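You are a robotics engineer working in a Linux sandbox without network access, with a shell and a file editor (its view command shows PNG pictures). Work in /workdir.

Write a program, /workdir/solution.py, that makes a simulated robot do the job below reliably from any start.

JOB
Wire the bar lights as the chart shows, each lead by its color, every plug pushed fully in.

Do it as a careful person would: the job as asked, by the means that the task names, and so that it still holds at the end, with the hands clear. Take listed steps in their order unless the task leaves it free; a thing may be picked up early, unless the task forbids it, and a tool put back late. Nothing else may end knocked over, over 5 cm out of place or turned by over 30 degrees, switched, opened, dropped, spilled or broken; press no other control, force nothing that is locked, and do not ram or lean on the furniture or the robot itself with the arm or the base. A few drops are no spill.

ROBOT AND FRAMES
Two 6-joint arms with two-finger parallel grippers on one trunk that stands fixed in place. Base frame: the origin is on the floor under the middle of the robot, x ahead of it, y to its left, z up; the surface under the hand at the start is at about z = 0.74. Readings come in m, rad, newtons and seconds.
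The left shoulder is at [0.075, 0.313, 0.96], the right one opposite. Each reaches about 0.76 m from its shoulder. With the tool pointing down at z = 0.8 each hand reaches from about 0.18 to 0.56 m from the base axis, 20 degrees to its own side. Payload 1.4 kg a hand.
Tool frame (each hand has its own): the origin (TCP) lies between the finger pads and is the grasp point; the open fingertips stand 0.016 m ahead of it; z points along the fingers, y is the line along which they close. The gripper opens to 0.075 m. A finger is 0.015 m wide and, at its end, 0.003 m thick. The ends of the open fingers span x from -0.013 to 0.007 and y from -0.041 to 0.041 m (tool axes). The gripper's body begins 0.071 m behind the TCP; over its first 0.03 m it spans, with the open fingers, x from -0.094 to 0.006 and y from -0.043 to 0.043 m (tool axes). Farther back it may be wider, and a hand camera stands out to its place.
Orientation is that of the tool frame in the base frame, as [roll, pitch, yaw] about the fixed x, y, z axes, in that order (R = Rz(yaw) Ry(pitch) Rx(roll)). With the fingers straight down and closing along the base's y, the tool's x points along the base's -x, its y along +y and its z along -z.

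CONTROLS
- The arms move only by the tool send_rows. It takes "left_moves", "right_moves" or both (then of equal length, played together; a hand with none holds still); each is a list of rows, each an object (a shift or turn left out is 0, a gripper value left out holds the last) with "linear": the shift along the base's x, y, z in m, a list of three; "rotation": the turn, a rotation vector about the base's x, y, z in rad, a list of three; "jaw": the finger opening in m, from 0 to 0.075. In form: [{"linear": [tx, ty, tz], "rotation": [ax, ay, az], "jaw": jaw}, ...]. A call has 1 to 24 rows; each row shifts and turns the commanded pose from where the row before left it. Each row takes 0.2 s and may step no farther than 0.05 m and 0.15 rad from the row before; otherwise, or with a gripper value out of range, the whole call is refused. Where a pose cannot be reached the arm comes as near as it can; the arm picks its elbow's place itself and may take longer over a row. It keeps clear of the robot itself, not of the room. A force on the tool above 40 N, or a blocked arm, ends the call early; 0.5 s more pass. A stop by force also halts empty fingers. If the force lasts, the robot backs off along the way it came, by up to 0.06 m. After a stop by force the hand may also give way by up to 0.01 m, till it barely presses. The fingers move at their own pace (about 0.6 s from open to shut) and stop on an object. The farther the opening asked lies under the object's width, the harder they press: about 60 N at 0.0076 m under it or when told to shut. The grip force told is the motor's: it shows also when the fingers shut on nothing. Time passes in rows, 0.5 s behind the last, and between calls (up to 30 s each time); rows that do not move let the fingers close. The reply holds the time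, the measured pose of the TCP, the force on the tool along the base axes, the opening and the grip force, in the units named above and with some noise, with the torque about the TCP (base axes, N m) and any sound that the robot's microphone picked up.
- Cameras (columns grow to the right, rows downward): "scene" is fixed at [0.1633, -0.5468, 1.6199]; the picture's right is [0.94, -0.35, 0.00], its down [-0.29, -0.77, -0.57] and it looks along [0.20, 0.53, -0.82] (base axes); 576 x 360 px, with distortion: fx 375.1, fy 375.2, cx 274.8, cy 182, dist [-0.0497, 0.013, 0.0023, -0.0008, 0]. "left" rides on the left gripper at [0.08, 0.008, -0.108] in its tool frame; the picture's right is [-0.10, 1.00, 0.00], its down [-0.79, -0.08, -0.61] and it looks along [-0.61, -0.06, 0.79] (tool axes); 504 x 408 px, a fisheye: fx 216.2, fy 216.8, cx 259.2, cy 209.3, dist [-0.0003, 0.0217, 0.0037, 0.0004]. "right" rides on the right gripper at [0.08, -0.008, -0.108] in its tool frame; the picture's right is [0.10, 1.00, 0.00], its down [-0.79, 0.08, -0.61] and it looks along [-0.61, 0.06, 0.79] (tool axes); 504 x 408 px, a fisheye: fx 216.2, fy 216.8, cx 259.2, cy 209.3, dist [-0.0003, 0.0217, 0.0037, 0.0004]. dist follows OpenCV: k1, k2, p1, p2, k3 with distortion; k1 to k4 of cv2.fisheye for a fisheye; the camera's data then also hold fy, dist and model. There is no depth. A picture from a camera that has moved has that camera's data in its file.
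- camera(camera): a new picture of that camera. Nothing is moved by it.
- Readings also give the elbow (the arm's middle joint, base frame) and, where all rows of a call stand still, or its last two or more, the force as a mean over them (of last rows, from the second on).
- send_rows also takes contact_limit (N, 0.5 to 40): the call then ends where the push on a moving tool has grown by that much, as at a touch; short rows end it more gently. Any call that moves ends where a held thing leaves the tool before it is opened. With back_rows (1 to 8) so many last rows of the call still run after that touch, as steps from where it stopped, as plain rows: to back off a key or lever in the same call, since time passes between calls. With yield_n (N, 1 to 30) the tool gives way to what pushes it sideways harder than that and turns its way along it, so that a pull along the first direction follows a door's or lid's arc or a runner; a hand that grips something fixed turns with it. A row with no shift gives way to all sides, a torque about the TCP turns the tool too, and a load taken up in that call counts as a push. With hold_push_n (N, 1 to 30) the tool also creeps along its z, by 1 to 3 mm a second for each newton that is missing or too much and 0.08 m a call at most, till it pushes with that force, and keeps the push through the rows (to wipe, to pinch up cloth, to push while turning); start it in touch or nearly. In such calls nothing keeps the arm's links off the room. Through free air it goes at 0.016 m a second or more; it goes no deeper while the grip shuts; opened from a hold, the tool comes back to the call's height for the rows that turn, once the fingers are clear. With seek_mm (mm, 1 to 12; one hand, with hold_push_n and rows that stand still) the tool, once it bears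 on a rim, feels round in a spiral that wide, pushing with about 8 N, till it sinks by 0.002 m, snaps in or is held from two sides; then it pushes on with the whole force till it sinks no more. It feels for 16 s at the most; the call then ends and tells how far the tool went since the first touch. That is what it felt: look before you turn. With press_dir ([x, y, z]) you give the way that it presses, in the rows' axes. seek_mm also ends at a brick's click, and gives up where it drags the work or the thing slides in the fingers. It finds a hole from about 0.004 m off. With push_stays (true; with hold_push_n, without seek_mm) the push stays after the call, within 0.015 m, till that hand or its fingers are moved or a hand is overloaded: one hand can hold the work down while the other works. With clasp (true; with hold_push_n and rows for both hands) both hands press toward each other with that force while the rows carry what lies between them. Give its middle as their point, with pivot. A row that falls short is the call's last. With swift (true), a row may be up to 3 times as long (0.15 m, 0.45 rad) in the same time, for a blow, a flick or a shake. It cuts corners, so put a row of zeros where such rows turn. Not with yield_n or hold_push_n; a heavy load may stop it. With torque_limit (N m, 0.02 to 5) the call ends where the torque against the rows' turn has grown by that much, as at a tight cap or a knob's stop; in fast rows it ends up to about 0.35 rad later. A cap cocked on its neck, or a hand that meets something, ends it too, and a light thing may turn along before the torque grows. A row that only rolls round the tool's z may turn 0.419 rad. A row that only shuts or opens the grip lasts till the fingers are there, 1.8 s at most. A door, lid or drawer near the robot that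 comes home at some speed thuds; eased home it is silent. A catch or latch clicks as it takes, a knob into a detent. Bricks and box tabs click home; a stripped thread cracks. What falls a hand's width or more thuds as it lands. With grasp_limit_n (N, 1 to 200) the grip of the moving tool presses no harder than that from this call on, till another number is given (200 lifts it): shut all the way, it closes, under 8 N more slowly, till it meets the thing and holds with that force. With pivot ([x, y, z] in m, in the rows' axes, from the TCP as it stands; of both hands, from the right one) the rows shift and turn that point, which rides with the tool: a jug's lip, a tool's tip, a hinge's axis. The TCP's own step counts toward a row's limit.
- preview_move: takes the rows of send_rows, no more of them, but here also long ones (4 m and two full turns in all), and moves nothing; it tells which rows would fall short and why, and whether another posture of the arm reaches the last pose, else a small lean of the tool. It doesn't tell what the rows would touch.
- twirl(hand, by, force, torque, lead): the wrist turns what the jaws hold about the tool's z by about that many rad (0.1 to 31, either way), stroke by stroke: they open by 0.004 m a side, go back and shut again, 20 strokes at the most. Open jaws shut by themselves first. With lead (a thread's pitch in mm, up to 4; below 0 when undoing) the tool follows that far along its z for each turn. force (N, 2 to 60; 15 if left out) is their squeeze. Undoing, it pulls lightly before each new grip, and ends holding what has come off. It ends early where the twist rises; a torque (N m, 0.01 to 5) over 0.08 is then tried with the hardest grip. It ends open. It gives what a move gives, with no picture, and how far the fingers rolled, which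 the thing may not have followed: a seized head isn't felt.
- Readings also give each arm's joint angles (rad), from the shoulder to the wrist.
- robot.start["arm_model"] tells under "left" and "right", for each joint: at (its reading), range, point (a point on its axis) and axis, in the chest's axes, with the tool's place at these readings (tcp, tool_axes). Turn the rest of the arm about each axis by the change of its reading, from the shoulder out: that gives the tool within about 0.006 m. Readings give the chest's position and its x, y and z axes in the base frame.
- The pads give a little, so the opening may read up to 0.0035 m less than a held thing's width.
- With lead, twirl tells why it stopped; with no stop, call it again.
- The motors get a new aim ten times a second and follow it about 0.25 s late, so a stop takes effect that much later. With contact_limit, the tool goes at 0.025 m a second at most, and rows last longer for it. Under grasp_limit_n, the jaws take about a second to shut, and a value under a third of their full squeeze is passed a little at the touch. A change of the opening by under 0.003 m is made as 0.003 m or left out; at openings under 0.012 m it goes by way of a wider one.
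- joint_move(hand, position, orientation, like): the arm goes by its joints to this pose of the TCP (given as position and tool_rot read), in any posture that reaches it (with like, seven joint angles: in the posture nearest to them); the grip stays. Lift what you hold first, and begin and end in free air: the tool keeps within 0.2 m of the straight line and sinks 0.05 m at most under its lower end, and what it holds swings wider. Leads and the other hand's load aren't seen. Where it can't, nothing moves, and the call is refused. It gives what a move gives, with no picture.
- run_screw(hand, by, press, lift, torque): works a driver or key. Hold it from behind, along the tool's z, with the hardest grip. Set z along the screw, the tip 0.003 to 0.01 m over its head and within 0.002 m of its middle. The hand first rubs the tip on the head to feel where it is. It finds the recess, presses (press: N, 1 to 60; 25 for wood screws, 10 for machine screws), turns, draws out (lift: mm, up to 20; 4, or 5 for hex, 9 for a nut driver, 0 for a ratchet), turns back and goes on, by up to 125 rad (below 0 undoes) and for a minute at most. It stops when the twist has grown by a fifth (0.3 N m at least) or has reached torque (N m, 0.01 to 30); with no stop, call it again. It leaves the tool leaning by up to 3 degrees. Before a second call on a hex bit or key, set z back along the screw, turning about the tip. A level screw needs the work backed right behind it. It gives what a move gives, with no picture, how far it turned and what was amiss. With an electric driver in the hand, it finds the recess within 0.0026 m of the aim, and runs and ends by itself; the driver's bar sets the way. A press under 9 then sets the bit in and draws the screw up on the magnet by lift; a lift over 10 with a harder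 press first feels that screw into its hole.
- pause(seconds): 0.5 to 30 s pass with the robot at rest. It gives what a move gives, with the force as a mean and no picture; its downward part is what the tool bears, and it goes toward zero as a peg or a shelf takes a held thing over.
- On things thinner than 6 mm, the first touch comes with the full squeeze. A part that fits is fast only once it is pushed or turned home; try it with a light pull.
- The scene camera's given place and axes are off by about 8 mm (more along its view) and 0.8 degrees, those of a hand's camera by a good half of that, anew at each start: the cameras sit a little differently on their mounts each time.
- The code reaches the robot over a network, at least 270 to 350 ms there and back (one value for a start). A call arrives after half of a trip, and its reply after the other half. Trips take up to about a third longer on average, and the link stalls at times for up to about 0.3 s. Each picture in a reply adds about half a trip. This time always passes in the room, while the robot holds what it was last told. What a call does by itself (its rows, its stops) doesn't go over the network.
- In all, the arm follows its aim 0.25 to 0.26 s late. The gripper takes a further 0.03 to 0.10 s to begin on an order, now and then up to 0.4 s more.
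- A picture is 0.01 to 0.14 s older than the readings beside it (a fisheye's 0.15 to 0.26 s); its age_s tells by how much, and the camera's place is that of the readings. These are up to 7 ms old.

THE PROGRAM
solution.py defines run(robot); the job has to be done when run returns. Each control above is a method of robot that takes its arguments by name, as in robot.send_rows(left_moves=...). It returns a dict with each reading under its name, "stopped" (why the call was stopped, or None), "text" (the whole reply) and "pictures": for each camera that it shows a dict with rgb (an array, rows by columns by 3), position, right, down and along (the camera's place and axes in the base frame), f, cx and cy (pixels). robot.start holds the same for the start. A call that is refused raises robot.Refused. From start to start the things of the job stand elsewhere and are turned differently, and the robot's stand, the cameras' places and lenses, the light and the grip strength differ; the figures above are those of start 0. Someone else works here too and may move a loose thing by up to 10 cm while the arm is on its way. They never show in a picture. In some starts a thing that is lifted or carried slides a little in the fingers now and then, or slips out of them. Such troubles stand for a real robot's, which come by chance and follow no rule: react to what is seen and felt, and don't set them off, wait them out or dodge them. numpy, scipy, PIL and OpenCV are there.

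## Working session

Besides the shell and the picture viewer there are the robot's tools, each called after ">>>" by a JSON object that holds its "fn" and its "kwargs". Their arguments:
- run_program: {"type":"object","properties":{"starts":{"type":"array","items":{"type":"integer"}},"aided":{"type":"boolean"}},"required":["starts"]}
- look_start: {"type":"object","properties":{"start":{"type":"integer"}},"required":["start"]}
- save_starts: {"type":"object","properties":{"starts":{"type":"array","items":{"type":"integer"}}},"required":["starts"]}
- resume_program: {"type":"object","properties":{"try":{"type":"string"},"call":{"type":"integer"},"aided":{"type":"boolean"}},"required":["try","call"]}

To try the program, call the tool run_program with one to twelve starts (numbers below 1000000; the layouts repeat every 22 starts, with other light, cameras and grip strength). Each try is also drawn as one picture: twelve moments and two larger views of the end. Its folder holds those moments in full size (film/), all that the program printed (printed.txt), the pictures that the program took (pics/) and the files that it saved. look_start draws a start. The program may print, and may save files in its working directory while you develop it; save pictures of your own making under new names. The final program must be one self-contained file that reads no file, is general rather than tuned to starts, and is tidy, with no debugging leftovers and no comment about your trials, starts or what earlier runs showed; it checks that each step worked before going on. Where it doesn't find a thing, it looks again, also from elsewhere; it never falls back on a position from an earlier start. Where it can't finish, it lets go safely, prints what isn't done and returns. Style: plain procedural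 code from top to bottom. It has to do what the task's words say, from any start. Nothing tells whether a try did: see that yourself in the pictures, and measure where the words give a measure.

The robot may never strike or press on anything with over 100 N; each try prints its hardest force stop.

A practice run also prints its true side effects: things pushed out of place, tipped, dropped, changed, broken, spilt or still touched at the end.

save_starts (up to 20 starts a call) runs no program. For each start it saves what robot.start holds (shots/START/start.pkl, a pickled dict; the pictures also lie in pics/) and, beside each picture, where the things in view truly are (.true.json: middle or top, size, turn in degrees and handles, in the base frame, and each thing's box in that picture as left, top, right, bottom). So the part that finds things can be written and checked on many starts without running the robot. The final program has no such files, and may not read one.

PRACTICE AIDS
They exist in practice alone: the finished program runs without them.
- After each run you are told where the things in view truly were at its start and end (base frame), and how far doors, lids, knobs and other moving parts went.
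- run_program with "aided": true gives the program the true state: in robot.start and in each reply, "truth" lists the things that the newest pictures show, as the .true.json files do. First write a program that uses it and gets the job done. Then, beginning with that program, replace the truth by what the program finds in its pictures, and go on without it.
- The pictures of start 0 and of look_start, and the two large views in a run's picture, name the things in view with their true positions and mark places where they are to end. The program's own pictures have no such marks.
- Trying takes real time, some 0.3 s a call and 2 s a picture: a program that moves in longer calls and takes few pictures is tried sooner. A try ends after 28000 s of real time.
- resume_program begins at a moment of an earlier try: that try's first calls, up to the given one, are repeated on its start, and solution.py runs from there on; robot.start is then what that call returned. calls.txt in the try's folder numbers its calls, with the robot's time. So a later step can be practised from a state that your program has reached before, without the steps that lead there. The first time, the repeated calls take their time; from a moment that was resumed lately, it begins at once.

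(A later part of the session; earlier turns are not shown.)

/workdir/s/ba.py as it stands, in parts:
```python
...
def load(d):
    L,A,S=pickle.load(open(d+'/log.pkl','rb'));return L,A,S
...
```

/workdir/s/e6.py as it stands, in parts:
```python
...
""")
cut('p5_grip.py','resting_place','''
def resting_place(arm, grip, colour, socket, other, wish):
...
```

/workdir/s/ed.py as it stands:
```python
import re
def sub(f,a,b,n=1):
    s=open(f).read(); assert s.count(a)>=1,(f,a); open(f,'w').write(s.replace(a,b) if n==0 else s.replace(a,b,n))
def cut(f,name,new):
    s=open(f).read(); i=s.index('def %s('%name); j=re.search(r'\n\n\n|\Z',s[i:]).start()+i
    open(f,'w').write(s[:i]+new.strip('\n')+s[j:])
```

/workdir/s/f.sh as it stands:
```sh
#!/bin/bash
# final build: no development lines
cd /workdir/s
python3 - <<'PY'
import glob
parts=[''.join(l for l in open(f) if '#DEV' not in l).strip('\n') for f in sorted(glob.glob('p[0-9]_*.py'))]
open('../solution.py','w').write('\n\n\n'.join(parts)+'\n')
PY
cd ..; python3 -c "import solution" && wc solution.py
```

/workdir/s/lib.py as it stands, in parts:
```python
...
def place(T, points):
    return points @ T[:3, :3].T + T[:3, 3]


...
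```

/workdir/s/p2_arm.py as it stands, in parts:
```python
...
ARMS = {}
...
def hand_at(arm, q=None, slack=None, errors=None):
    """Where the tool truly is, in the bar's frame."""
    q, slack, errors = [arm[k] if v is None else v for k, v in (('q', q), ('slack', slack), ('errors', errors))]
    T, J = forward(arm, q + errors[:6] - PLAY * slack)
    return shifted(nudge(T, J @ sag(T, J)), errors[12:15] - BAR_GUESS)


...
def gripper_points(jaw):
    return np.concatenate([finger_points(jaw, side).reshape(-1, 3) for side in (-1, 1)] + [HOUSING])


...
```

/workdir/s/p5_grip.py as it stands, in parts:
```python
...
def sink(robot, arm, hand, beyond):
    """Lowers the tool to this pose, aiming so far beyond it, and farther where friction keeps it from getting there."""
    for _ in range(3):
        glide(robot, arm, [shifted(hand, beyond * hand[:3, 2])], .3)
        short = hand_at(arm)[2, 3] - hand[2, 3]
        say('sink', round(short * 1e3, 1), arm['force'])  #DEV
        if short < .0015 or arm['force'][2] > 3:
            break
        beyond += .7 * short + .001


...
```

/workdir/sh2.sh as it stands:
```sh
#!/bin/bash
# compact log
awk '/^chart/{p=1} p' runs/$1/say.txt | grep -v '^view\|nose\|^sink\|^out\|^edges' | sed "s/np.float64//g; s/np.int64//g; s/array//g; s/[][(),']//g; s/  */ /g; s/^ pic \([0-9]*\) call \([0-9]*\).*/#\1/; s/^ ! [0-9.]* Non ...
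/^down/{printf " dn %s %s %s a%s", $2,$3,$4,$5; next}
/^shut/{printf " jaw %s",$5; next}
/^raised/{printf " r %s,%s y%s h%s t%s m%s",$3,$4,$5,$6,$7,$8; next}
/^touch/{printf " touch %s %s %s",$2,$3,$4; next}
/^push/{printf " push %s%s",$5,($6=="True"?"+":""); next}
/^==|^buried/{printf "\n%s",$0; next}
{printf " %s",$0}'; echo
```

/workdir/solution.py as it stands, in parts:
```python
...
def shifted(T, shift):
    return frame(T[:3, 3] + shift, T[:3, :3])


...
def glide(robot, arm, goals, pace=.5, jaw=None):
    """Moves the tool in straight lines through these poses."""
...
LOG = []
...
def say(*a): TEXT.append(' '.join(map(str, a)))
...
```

```bash
cd /workdir; for s in 100 101 102 103; do echo "=== $s"; ./sh2.sh 039_start$s | cut -c1-420; done
```

```text
=== 100
 chart 0.95 black black yellow yellow green red blue red green blue #28 #29 #30 #31 #32 #33 #34 #35 #36 #37 #38 #39 #40
buried black 407 1 yellow 3 0 green 24 2 red 4 0 blue 0 3 black yellow
== yellow -43.9 232.5 93.0 0.09 left 0 24 0 -10.3 -148.8 -87.0 0.22 right 1 0 25 #41 #42 r -45.,233.4 y92.9 h0.3 t4.1 m0.17 dn 1.4 -1.5 -0.1 a0.0 jaw 0.011 #43 held -0.8 -0.9 0.6 #44 touch 5.2 0.9 -0.3 !snap push 6.6+ #45 #46
== yellow -31.8 -140. -49.0 0.22 left 0 30 0 #47 dn -2.1 1.1 0.9 a0.0 jaw 0.011 #48 held 0.1 0.3 -1.1 #49 touch 2.2 1.2 1.2 !snap push 7.4+ #50 #51 #52 #53 #54 #55 #56 #57
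buried black 366 0 green 16 2 red 0 0 blue 0 3 black
== black -154.1 184.4 99.0 0.07 left 1 0 0 -92.2 -194. -82.0 0.37 left 0 30 0 #58 #59 r -154.3,186.9 y97.7 h8.8 t-4.1 m0.26 dn 1. 0.4 -3. a0.0 jaw 0.011 rest -112.5 186.6 36.0 #60 #61
== black -113.4 188.7 45.0 0.07 left 0 30 0 -96.3 -165.5 -72.0 0.34 left 0 30 0 #62 #63 r -115.3,188.4 y43.7 h2.7 t0.8 m0.22 dn 0.6 1.4 -0.3 a0.0 jaw 0.011 #64 held -0.3 -0.5 0.4 #65 touch 4. 0.9 -0.3 !snap push 6.9+ #66 #67
== black -143. -51.4 -84.0 0.23 left 0 30 0 #68 #69 r -142.,-54. y-84.3 h3.4 t2.1 m0.23 dn 1.4 -0.1 0.2 a0.0 jaw 0.011 #70 held -1.1 -1.6 1.3 #71 touch 6. 0.7 -0.4 !snap push 5.8+ #72
buried green 21 2 red 1 0 blue 0 2 
== red 80.7 105.1 96.0 20 None None 71. -277.8 -104.0 20 None None rake left 0.3 0.1 -1.  raked 37.4 -4.6 -9. -4.2 1.5 1.5 #73
== red 100. 102.6 94.0 3.32 right 0 38 -15 71. -277.8 -104.0 20 None None #74 dn 3.5 -5.7 -1.8 a0.0 jaw 0.0107 over 76.5 -105.1 523.7 -95. -350. 0. 0.7 0.7 0.2 #75 held -1. -1.9 -1.4 #76 touch 1.5 -0.1 0.9 !snap push 6.2+ #77 #78
== red -138. -293.6 -79.0 0.19 right 0 30 0 #79 #80 r -138.1,-293.9 y-77.4 h3. t-4.6 m0.24 dn 1.6 -0.4 -0.7 a0.0 jaw 0.011 #81 held -0.2 -0.2 -0.6 #82 touch 4.5 0.1 -0.5 !snap push 7.4+ #83
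buried green 0 2 blue 0 2 
== green 69.2 171.9 91.0 20 None None 69.9 -210.1 -99.0 20 None None rake left 0. -0.1 -1.  raked 42. -5.7 -6.1 9.6 -2.2 -1.1 #84 #85 #86 #87
== green 71.6 174.3 93.0 20 None None 69.9 -210.1 -99.0 20 None None rake left -0.1 -0.2 -1.  raked 38.3 -2.8 -14.2 -2.2 -1. 0.8 #88
== green 75.8 174.8 91.0 20 None None 69.9 -210.1 -99.0 20 None None rake left 0.1 0. -1.  raked 37.3 -0.4 -7.1 2.7 -0.5 5.2 #89
== green 92.5 175.4 87.0 2.68 left 0 24 -5 69.9 -210.1 -99.0 20 None None #90 dn 2.7 -0.7 -2.8 a0 jaw 0.002 tug left 0 24 0 90.8 111.3 6. 9.2 -80. 0. 0.002 #91 #92 #93 #94 #95 #96 #97 #98 #99 #100
== green 103.3 95.5 88.0 3.53 left 1 12 -5 70.1 -282.4 -91.0 20 None None #101 #102 r 102.6,95.1 y87.7 h-3.3 t0.3 m0.19 dn 0.2 2.6 -0.9 a0.0 jaw 0.011 over 82.2 -98.1 524.7 -95. -350. 0. 0.3 -0.1 -0.9 rest -88.3 -45.3 79.0 #103
== green -84.8 -39.2 119.0 0.08 right 0 30 0 -134. -389.4 -76.0 0.2 right 0 30 0 #104 #105 r -88.4,-44.5 y108.6 h4.3 t-11. m0.21 dn 3.2 -0.5 -3.2 a0.0 jaw 0.011 #106 held 2. 2.9 0.8 #107 touch 9.4 -0.2 -1.4 !snap push 6.9+ #108 #109
== green -141.1 -223. -83.0 0.04 right 0 30 0 #110 #111 r -138.8,-227.4 y-82.1 h0.2 t13.8 m0.21 dn 0.6 -2. 3.7 a0.0 jaw 0.011 #112 held -0.4 -1. 13.9 #113 touch 5.4 -0.2 -0.6 !snap push 5.6+ #114
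buried blue 0 2 
== blue 120.4 188.2 88.0 1.73 left 0 30 -10 143.2 -194.8 -85.0 1.32 right 0 30 15 #115 #116 r 144.8,-197.4 y-89.3 h-5.4 t14.9 m0.26 dn 0.3 -4.1 -1. a0.0 jaw 0.0107 over 123.2 6.8 520.5 -95. -350. 0. 0.7 0.7 0.2  ! 1239.7 None right hand out of reach approached as far as the arm can: row 13 row 13: joint 4 at its end 1 is at the shoulder; short by 0.011 m and 0.052 rad #117 held -1.3 -2. 2.4 #118 touch 4. 0.2 -0.5 !sn
== blue -141.5 -334.5 -81.0 0.07 right 0 30 0 #121 #122 r -141.,-333.9 y-80. h2.6 t0.8 m0.16 dn 0.5 -2.9 0.1 a0.0 jaw 0.011 #123 held -0.3 -0.5 1.7 #124 touch 4.9 0.5 -0.5 !snap push 6.3+ #125 #126 #127 #128
=== 101
 chart 0.95 black black yellow yellow green red blue red green blue #27 #28 #29 #30 #31 #32 #33 #34 #35
buried black 16 1 yellow 0 0 green 0 2 red 0 1 blue 0 2 black yellow
== yellow -184.4 175.6 118.0 0.04 left 1 0 0 -43.4 -178.5 -82.0 0.25 left 0 38 0 #36 #37 r -182.8,174.6 y116.7 h5.8 t1.2 m0.16 dn 0.5 0.6 -3.1 a0.0 jaw 0.0111 rest -72.5 209.2 76.0 #38 #39
== yellow -73.8 208.6 77.0 0.07 left 0 30 0 -45.1 -169.9 -79.0 0.25 left 0 30 0 #40 #41 r -73.8,208.8 y76.1 h0.4 t3.1 m0.16 dn 0.4 -0.6 1.3 a0.0 jaw 0.0111 #42 held -0.5 -0.7 0.2 #43 touch 1.4 1. -3.9 push 0.9 #44 held -0.3 -0.7 -0.3 #45 touch 4.5 0.5 0.3 !snap push 6.4+ #46 #47
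== yellow -54.6 -148.2 -62.0 0.22 left 0 30 0 #48 #49 r -54.6,-148.8 y-62.3 h-2.1 t8.9 m0.18 dn 2.3 -0.9 3.6 a0.0 jaw 0.0111 #50 held -0.6 -1. 1.9 #51 touch 7. 1.1 0.2 !snap push 6.0+ #52
buried black 54 0 green 1 1 red 6 1 blue 2 1 black
== black -125.5 264.8 93.0 0.01 left 0 30 0 -106.2 -118.3 -87.0 0.3 left 0 30 0 #53 #54 r -125.9,265.1 y91.4 h0.9 t6.9 m0.22 dn 1.4 -0.1 1.3 a0.0 jaw 0.0111 #55 held -0.8 -1.1 1.6 #56 touch 4.6 -0.1 0.1 !snap push 6.5+ #57 #58
== black -115.7 -67.4 -85.0 0.25 left 0 30 0 #59 #60 r -114.7,-66.9 y-84.8 h2.4 t2. m0.21 dn 1.2 0.5 -0.2 a0.0 jaw 0.0111 #61 held -0.6 -0.9 1.1 #62 touch 4.6 0.5 0.7 !snap push 6.6+ #63
buried green 0 0 red 2 0 blue 0 0 
== green 81.7 163. 86.0 20 None None 70.4 -220.3 -93.0 20 None None rake left 0.3 -0. -1.  raked 25.4 -3.2 -2.5 3.4 -0.8 10.7 #64
== green 100.8 162.5 81.0 3.69 left 0 24 -10 70.4 -220.3 -93.0 20 None None #65 #66 r 101.4,162.3 y82. h-3. t7.9 m0.17 dn 0.8 -1.6 1. a0.0 jaw 0.0109 over 78.7 -39.2 524.2 -95. -350. 0. 0.8 0.5 0.2 #67 held -1.9 -1.9 1.1 #68 touch 2.8 0.8 1.1 !snap push 6.6+ #69 #70
== green -123.4 -242.6 -72.0 0.06 right 0 30 0 #71 #72 r -121.4,-243.5 y-70.4 h3.3 t-2.3 m0.24 dn 0.9 -0.7 -0.7 a0.0 jaw 0.0111 #73 held 0.5 0.7 0.5 #74 touch 3.9 -0.9 0.3 !snap push 6.6+ #75
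buried red 0 0 blue 0 0 
== red 104.8 67.4 86.0 4.56 left 1 12 -15 81.3 -318.4 -91.0 2.89 right 0 0 5 #76 #77 r 84.8,-316.8 y-90.4 h-2.5 t-0.3 m0.17 dn -0.2 -0.8 -0.4 a0.0 jaw 0.0111 over 92.8 -115.7 521.1 -95. -350. 0. 0.5 0.8 0.4 rest -81.5 -30.1 90.0 #78 #79
== red -83.3 -27.5 80.0 0.03 right 0 30 0 -88.9 -406.8 -81.0 0.3 right 0 30 0 #80 #81 r -84.2,-28.6 y76.3 h4. t-13.5 m0.23 dn 3.6 -0.1 -1.8 a0.0 jaw 0.0111 #82 held 0.5 0.8 -1.2 #83 touch 8.4 -1.9 -0.6 !snap push 6.7+ #84 #85
== red -106.9 -300. -70.0 0.19 right 0 30 0 #86 #87 r -106.9,-299.9 y-69.7 h2. t-1.7 m0.21 dn 0.3 0.6 0.1 a0.0 jaw 0.0111 #88 held -0. -0.2 2.1 #89 touch 4. -1. 0.1 !snap push 6.9+ #90
buried blue 0 0 
== blue 162.6 182.3 85.0 5.97 left 0 30 -25 143.2 -201.8 -93.0 4.31 right 1 12 20 #91 #92 r 146.5,-199. y-91.2 h-9.1 t-3.8 m0.19 dn -4.7 10.1 7.1 a0.0 jaw 0.0 #93
== blue 162.6 182.3 85.0 5.97 left 0 30 -25 148.8 -203.8 -92.0 4.31 right 1 12 20 #94 dn -0.8 3. -3.5 a0.0 jaw 0.0109 over 129.5 -8.3 525.7 -95. -350. 0. -0.2 1. -0.1  ! 941.8 None right hand out of reach approached as far as the arm can: row 22 row 22: joint 4 at its end 1 is at the shoulder; short by 0.008 m and 0.07 rad rest -55.8 -30.5 -34.0 #95 #96
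== blue -54.7 -26.1 -28.0 0.01 left 0 30 0 -40.1 -336.9 -69.0 0.07 right 0 30 0 #97 #98 r -55.5,-25.5 y-27.1 h2. t-3.2 m0.22 dn 0.4 -0.6 -0.5 a0.0 jaw 0.0155 #99 held 1.2 1.4 2.1 #100 touch 6.2 1.8 -0.5 !snap push 7.0+ #101 #102
== blue -36.6 -350.9 -49.0 0.08 right 0 30 0 #103 #104 r -35.6,-350.5 y-49. h1.1 t-1.9 m0.17 dn 0.6 -0.7 -0.3 a0.0 jaw 0.0111 #105 held 0.1 0. 1.2 #106 touch 4.7 -0.2 -0.1 !snap push 6.3+ #107 #108 #109 #110
=== 102
 chart 0.93 black black yellow yellow green red blue red green blue #27 #28 #29 #30 #31 #32 #33
buried black 43 1 yellow 3 0 green 0 2 red 16 0 blue 0 2 black yellow
== yellow -125.6 224.9 99.0 0.09 left 0 24 5 -56.4 -151.6 -86.0 0.23 left 0 30 0 #34 #35 r -126.,224.6 y98.4 h3.2 t2.1 m0.2 dn 0.7 -0.3 -0.6 a0.0 jaw 0.011 #36 held -0.3 -0.2 -0.5 #37 touch 3. 0.2 1.4 !snap push 6.9+ #38 #39
== yellow -57.4 -141.1 -64.0 0.22 left 0 30 0 #40 #41 r -59.4,-140.8 y-63.9 h0.8 t-0.4 m0.17 dn -0.1 -0.7 0.6 a0.0 jaw 0.0108 #42 held -0.7 -1. 1.  #43 touch 3. 0.4 0.4 !snap push 6.8+ #44
buried black 102 0 green 0 1 red 13 0 blue 0 1 black
== black -73.3 223.7 77.0 0.03 left 0 30 0 -158.4 -148.2 -104.0 0.33 left 0 30 0 #45 #46 r -69.7,233.1 y55.2 h2.1 t0.2 m0.31 dn 0.8 0.5 0. a0.0 jaw 0.0108 #47 held -0.3 -0.4 0.7 #48 touch 2. -0. 1.1 !snap push 6.9+ #49 #50
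== black -168.5 -52.7 -95.0 0.23 left 0 30 0 #51 #52 r -169.3,-53.6 y-95.1 h2.5 t-0.3 m0.22 dn -0.3 -0.2 0.4 a0.0 jaw 0.011 #53 held 0.4 0.2 3.6 #54 touch 2.4 0.1 0.6 !snap push 7.2+ #55
buried green 0 0 red 0 0 blue 0 1 
== green 178.9 264.9 79.0 5.97 left 0 30 -25 123.4 -114.8 -100.0 6.55 right 1 24 20 #56 #57 r 180.9,266.2 y80.6 h-2.9 t3. m0.21 dn 1.4 -5. -1.9 a0.0 jaw 0.0108 over 129.7 65.5 517.9 -95. -350. 0. 0.8 0.4 0.3 rest -90. 1.9 67.0 #58 #59
== green -89.5 1.7 67.0 0.04 left 0 30 0 -112.9 -362.5 -72.0 0.18 right 0 30 0 #60 #61 r -91.4,1.7 y66.9 h0.4 t7.3 m0.17 dn -0. -0.6 1.3 a0.0 jaw 0.0108 #62 held -0.6 -1. 2.6 #63 touch 2.2 0.8 -0.3 !snap push 7.1+ #64 #65
== green -137. -243.5 -76.0 0.06 right 0 30 0 #66 #67 r -135.,-245.7 y-75.9 h1.2 t8.6 m0.19 dn -0.1 1.6 0.6 a0.0 jaw 0.011 #68 held 0.5 0.7 -0.6 #69 touch 4.6 0.1 0.5 !snap push 7.0+ #70
buried red 0 0 blue 0 1 
== red 132.2 124.6 77.0 5.07 left 1 0 -20 140. -256.2 -86.0 4.07 right 1 0 20 #71
== red 132.2 124.6 77.0 5.07 left 1 0 -20 144. -256.9 -86.0 4.31 right 1 12 20 #72 #73 r 142.2,-256.7 y-83.2 h-1.6 t-8.9 m0.19 dn 0.4 8.1 -2.1 a0.0 jaw 0.0108 over 122.9 -64.3 520.8 -95. -350. 0. -0.2 1. -0.1  ! 690.8 None right hand out of reach approached as far as the arm can: row 21 row 21: joint 4 at its end 1 is at the shoulder; short by 0.007 m and 0.07 rad rest -91. -72.1 99.0 #74 #75 #76 #77
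== red -90.4 -65. 104.0 0.07 right 0 30 0 14.5 -346. -145.0 0.24 right 1 12 0 #78 #79 r -93.7,-70.1 y90.2 h7.4 t-29.7 m0.28 dn 2.6 1.3 -1.7 a0.0 jaw 0.011 #80 held 2.1 2.6 2.6 #81 touch 9.9 -0.4 -1.7 !snap push 6.8+ #82 #83 #84 #85 #86 #87
== red 81. -252.9 -62.0 0.15 None None rake right 0.3 0. -1.  raked 37.1 1.6 -11.2 0. 1. 2.1 #88 #89 #90 #91
== red 135.7 -247.6 -18.0 0.14 right 0 24 15 #92 #93 r 134.6,-245.5 y-29.4 h3.1 t-23.4 m0.24 dn -2.5 0.6 -3.8 a0.0 jaw 0.0108 #94 held 2.9 2.6 20.8 rest -48.4 -317.6 -95.0 #95
== red -59.9 -327.9 -41.0 0.22 right 0 30 0 #96 #97 r -59.5,-326.5 y-41.8 h1.3 t-4.7 m0.2 dn 1.3 1.4 -0.7 a0.0 jaw 0.0108 #98 held 0. 0. -0.2 #99 touch 4.8 -1.1 -2.7 !snap push 8.7+ #100
buried blue 0 1 
== blue 95.3 189.3 90.0 4.84 left 1 12 -10 119.5 -195.8 -86.0 3.8 right 1 24 15 #101 #102 r 119.1,-195.8 y-84.2 h0.2 t-11.8 m0.18 dn 0.5 -0.3 -0.8 a0.0 jaw 0.0108 over 98.5 -5.5 527.5 -95. -350. 0. -0.3 0.9 -0.1  ! 1052.1 None right hand out of reach approached as far as the arm can: row 19 row 19: joint 4 at its end 1 is at the shoulder; short by 0.011 m and 0.07 rad rest -60.7 -55.6 -42.0 #103
== blue -62.6 -48.8 -33.0 0.02 left 0 30 0 -42.6 -358.6 -70.0 0.09 right 0 30 0 #104 #105 r -64.1,-53.1 y-32.2 h1.1 t2.1 m0.23 dn 0.7 0.4 0.9 a0.0 jaw 0.0151 #106 held 0.8 0.9 1.3 #107 touch 6.8 1.1 -0.7 !snap push 6.2+ #108 #109
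== blue -42.1 -362.9 -61.0 0.1 right 0 30 0 #110 #111 r -41.8,-363.6 y-61.5 h-0.9 t3.7 m0.2 dn 1. 1.2 1.3 a0.0 jaw 0.011 #112 held -0.1 -0.1 -0.5 #113 touch 6.2 0. -0.6 !snap push 6.6+ #114 #115 #116 #117
=== 103
 chart 0.94 black black yellow yellow green red blue red green blue #28 #29 #30 #31 #32 #33
buried black 48 1 yellow 1 1 green 0 1 red 0 1 blue 0 2 black yellow
== yellow -23.9 274.3 72.0 0.14 left 0 38 0 -160.3 -81.4 -112.0 0.16 left 0 30 0 #34 dn 2.8 0.4 0.9 a0.0 jaw 0.0107 #35 held -0.6 -1.2 0.2 #36 touch 4.5 0.8 0.8 !snap push 6.5+ #37 #38
== yellow -166.4 -116.1 -66.0 0.19 left 0 30 0 #39 #40 r -165.7,-114.1 y-65.3 h5.7 t5.3 m0.18 dn 2.5 -0.7 -0.2 a0.0 jaw 0.011 #41 held -0.8 -1.1 0.3 #42 touch 5.8 0.6 0.8 !snap push 6.9+ #43
buried black 34 0 green 0 0 red 0 0 blue 0 1 black
== black -127. 156.2 83.0 0.1 left 1 0 0 -139.5 -222.5 -113.0 0.4 left 0 38 10 #44 #45 r -126.4,158.6 y86.5 h5.3 t0.1 m0.35 dn -0.7 -2.5 -0.1 a0.0 jaw 0.011 rest -78.6 181.9 37.0 #46 #47
== black -76.6 186.4 45.0 0.07 left 0 30 0 -137.9 -175.1 -88.0 0.35 left 0 30 0 #48 #49 r -77.5,186.4 y44.3 h-0.2 t6.1 m0.2 dn 1.5 0.8 1.9 a0.0 jaw 0.011 #50 held -0.5 -0.6 -0.3 #51 touch 4.2 0. 0.2 !snap push 6.8+ #52 #53
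== black -162.9 -49.8 -90.0 0.23 left 0 30 0 #54 #55 r -163.2,-53.5 y-90.5 h3.7 t7.2 m0.24 dn -0.2 -1. 1. a0.0 jaw 0.011 #56 held -0.6 -0.8 0.2 #57 touch 3.9 0.5 0.4 !snap push 7.2+ #58
buried green 0 0 red 0 0 blue 0 0 
== green 185.2 265.7 79.0 5.97 left 0 30 -25 140.3 -112.2 -97.0 7.45 right 1 24 25 #59 dn 3.5 -7. -5.2 a0.0 jaw 0.0107 over 129.7 66.2 530.7 -95. -320. 0. 0.9 0.4 0.3 rest -95.2 24. 34.0 #60 #61
== green -88.9 33.8 49.0 0.01 left 0 30 0 -121.5 -322.3 -79.0 0.14 right 0 30 0 #62 #63 r -88.8,33.9 y48.5 h0.9 t3.5 m0.16 dn -0.4 3.3 1.6 a0.0 jaw 0.011 #64 held -0.3 -0.6 1.3 #65 touch 2.9 1.3 0.9 !snap push 6.9+ #66 #67
== green -133.7 -250.6 -77.0 0.06 right 0 30 0 #68 #69 r -133.8,-250.1 y-76.5 h1.8 t0.7 m0.17 dn 1. -0.5 0.2 a0.0 jaw 0.011 #70 held -0.3 -0.4 0.9 #71 touch 5.3 -0.9 -0.7 !snap push 6.6+ #72
buried red 0 0 blue 0 0 
== red 103.7 99.2 88.0 6.62 left 1 12 -15 98.3 -285.4 -91.0 2.97 right 1 12 10 #73
== red 103.7 99.2 88.0 6.62 left 1 12 -15 103.1 -284.3 -92.0 1.32 right 0 30 15 #74 #75 r 101.1,-283.8 y-91.4 h-2.7 t2.1 m0.19 dn 1.6 4.6 0.3 a0.0 jaw 0.0107 over 91.7 -80.7 523.5 -95. -350. 0. 0.7 0.7 0.3  ! 706.3 None right hand out of reach approached as far as the arm can: row 9 row 9: joint 4 at its end 1 is at the shoulder; short by 0.009 m and 0.07 rad #76 held -2.7 -3.4 1.2 #77 touch 2.3 -0.5 0.5 !snap push 7
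== red -133.3 -293.9 -76.0 0.19 right 0 30 0 #80 #81 r -133.2,-294.2 y-75.5 h1.7 t-2.7 m0.18 dn 1.9 0.4 -0.1 a0.0 jaw 0.011 #82 held -0.2 -0.4 0.5 #83 touch 5.1 -0.4 -0.4 !snap push 7.4+ #84
buried blue 0 0 
== blue 117.7 203.3 91.0 4.21 left 1 24 -10 134.5 -179.5 -89.0 4.31 right 1 12 20 #85 #86 r 118.3,205.3 y87.1 h-0.2 t-13. m0.21 dn -1.9 -3. -1.1 a0.0 jaw 0.011 over 119.9 13.9 521.5 -95. -350. 0. 0.3 0.1 -1.  rest -78.9 -59.1 76.0 #87
== blue -74.7 -50.5 93.0 0.02 right 0 30 0 -103.7 -387.4 -62.0 0.12 right 0 30 0 #88 #89 r -77.9,-53.1 y83.7 h3. t-20.2 m0.31 dn 1.4 3.8 -5.4 a0.0 jaw 0.011 #90 held 3.6 5.7 -1.9 rest -68.6 -48.4 84.0 #91 #92
== blue -73.9 -47.2 61.0 0.01 right 0 30 0 -112.9 -322.9 -59.0 0.06 right 0 30 0 #93 #94 r -74.4,-45.8 y58.9 h6.2 t-22.3 m0.25 dn 1.9 0.5 -1.8 a0.0 jaw 0.011 #95 held 0.9 1.1 1.3 #96 touch 6.1 -0.4 -1.2 !snap push 7.1+ #97 #98
== blue -118.7 -275.1 -77.0 0.01 right 0 30 0 #99 #100 r -117.6,-274.1 y-75.7 h2.7 t-3.2 m0.21 dn 0.9 1.6 -1.1 a0.0 jaw 0.011 #101 held 0.2 0.2 1.3 #102 touch 6.2 -0.7 -0.8 !snap push 6.6+ #103 #104 #105 #106
```

```bash
cd /workdir/s; grep -l 'was blocked' ../runs/039_*/say.txt; grep -B9 -A6 'was blocked' ../runs/039_*/say.txt | cut -d/ -f4- | cut -c1-200; cat > t38.py <<'EOF'
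import sys; from lib import *
L,A,S=pickle.load(open('/workdir/runs/%s/log.pkl'%sys.argv[1],'rb'))
ARMS.update(A)
for i,e in enumerate(L):
    if e[0]=='move' and e[2]['stopped']:
        for f in L[i-4:i+4]:
            if f[0]=='move':
                a=ARMS[f[1]]; a.update(f[3]); H=hand_at(a)
                tips=place(H,gripper_points(float(a['jaw'])))
                print(f[2]['time'],H[:3,3]*1e3,'low',round(tips[:,2].min()*1e3,1),np.round(a['q'],2).tolist(),f[2][f[1]+'_contact_force'],f[2][f[1]+'_moment'],(f[2]['stopped'] or '')[:30])
            else: print(f[0])
EOF
python3 t38.py 039_start108; sed -n '338,346p' ../runs/039_start108/calls.txt | cut -c1-250
```

```text
../runs/039_start104/say.txt
say.txt-  pic 98 call 401 right
say.txt-view [-3.4 -0.3 -8.6 -0.1 -2.6 -0.4] 20
say.txt-  nose 11.0 [-14.6   1.3  -2.8]
say.txt-  nose 6.0 [-2.7  1.2  0.8]
say.txt-  nose 2.0 [-1.3 -0.8  0.9]
say.txt-  nose -2.0 [ 0.9 -0.8 -0.8]
say.txt-  nose -5.0 [ 0.2 -0.7 -3.4]
say.txt-  nose -8.0 [ 1.3 -0.7 -2.4]
say.txt-touch [5.  0.5 0.2] [-8.7 -1.3  4.1]
say.txt:  ! 937.7 stopped in row 18 (right hand): the arm was blocked; the commanded pose is now the measured one ['heard: snap']
say.txt-push [ 9.3  0.5 -0.2] 4.4 True [ 1.  -0.1 -3.3] [-0.6  0.5  0.3]
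say.txt-  pic 99 call 413 right
say.txt-  pic 100 call 416 left
say.txt-view [-0.1 -0.2 -0.5  0.1 -0.3 -0. ] 17
say.txt-out driver OUT -0.5 1.0
say.txt-out dimmer IN -0.5 0.97
pic
786.7 [-104.2 -289.5   33. ] low 16.0 [0.12, 0.42, 2.26, 0.37, 2.08, 1.31] [-0.4, 0.9, 2.1] [-0.01, 0.08, 0.06] 
788.1 [ -98.1 -288.9   36.8] low 19.8 [0.12, 0.41, 2.26, 0.36, 2.09, 1.3] [0.3, -0.2, -1.7] [0.05, 0.03, -0.01] 
789.3 [ -98.2 -289.3   36.8] low 19.9 [0.12, 0.41, 2.26, 0.36, 2.09, 1.31] [1.1, 0.1, -0.6] [0.02, 0.0, 0.02] 
791.4 [-102.4 -290.1   18.2] low 1.2 [0.11, 0.47, 2.27, 0.31, 2.09, 1.3] [-0.6, 1.3, 1.3] [0.0, -0.02, -0.01] stopped in row 7 (right hand):
793.0 [-102.  -289.9   18.2] low 1.3 [0.11, 0.47, 2.27, 0.3, 2.09, 1.3] [-1.2, -0.3, -0.1] [0.03, 0.01, 0.0] 
795.5 [-100.3 -290.6   63.3] low 46.4 [0.11, 0.32, 2.24, 0.48, 2.09, 1.3] [-0.5, 1.0, -1.6] [0.05, -0.03, 0.0] 
800.3 [-191.2  -99.3  220.9] low 204.0 [0.8, -0.17, 2.1, 0.88, 1.95, 0.76] [1.6, 2.1, -0.8] [-0.02, -0.04, -0.06] 
338 781.0 s camera
339 784.0 s send_rows
340 784.2 s camera
341 786.7 s send_rows
342 788.1 s send_rows
343 789.3 s send_rows
344 791.4 s send_rows
345 793.0 s send_rows
346 795.5 s send_rows
```

```bash
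cd /workdir/s; python3 - <<'EOF'
from ed import *
sub('p5_grip.py',"glide(robot, arm, [shifted(hand, beyond * hand[:3, 2])], .3)","glide(robot, arm, [shifted(hand, beyond * hand[:3, 2])], .15)")
EOF
./f.sh; cd ..; grep -c "say(\|LOG\|log_\|DEV" solution.py; md5sum solution.py; grep -l thud runs/0*/say.txt | tr '\n' ' '
```

```text
 1521 10267 74470 solution.py
0
97b80a09608cbe31bf0805a7405b35b6  solution.py
runs/036_start36/say.txt runs/036_start37/say.txt runs/036_start38/say.txt runs/036_start40/say.txt runs/036_start41/say.txt runs/036_start42/say.txt runs/036_start43/say.txt 
```

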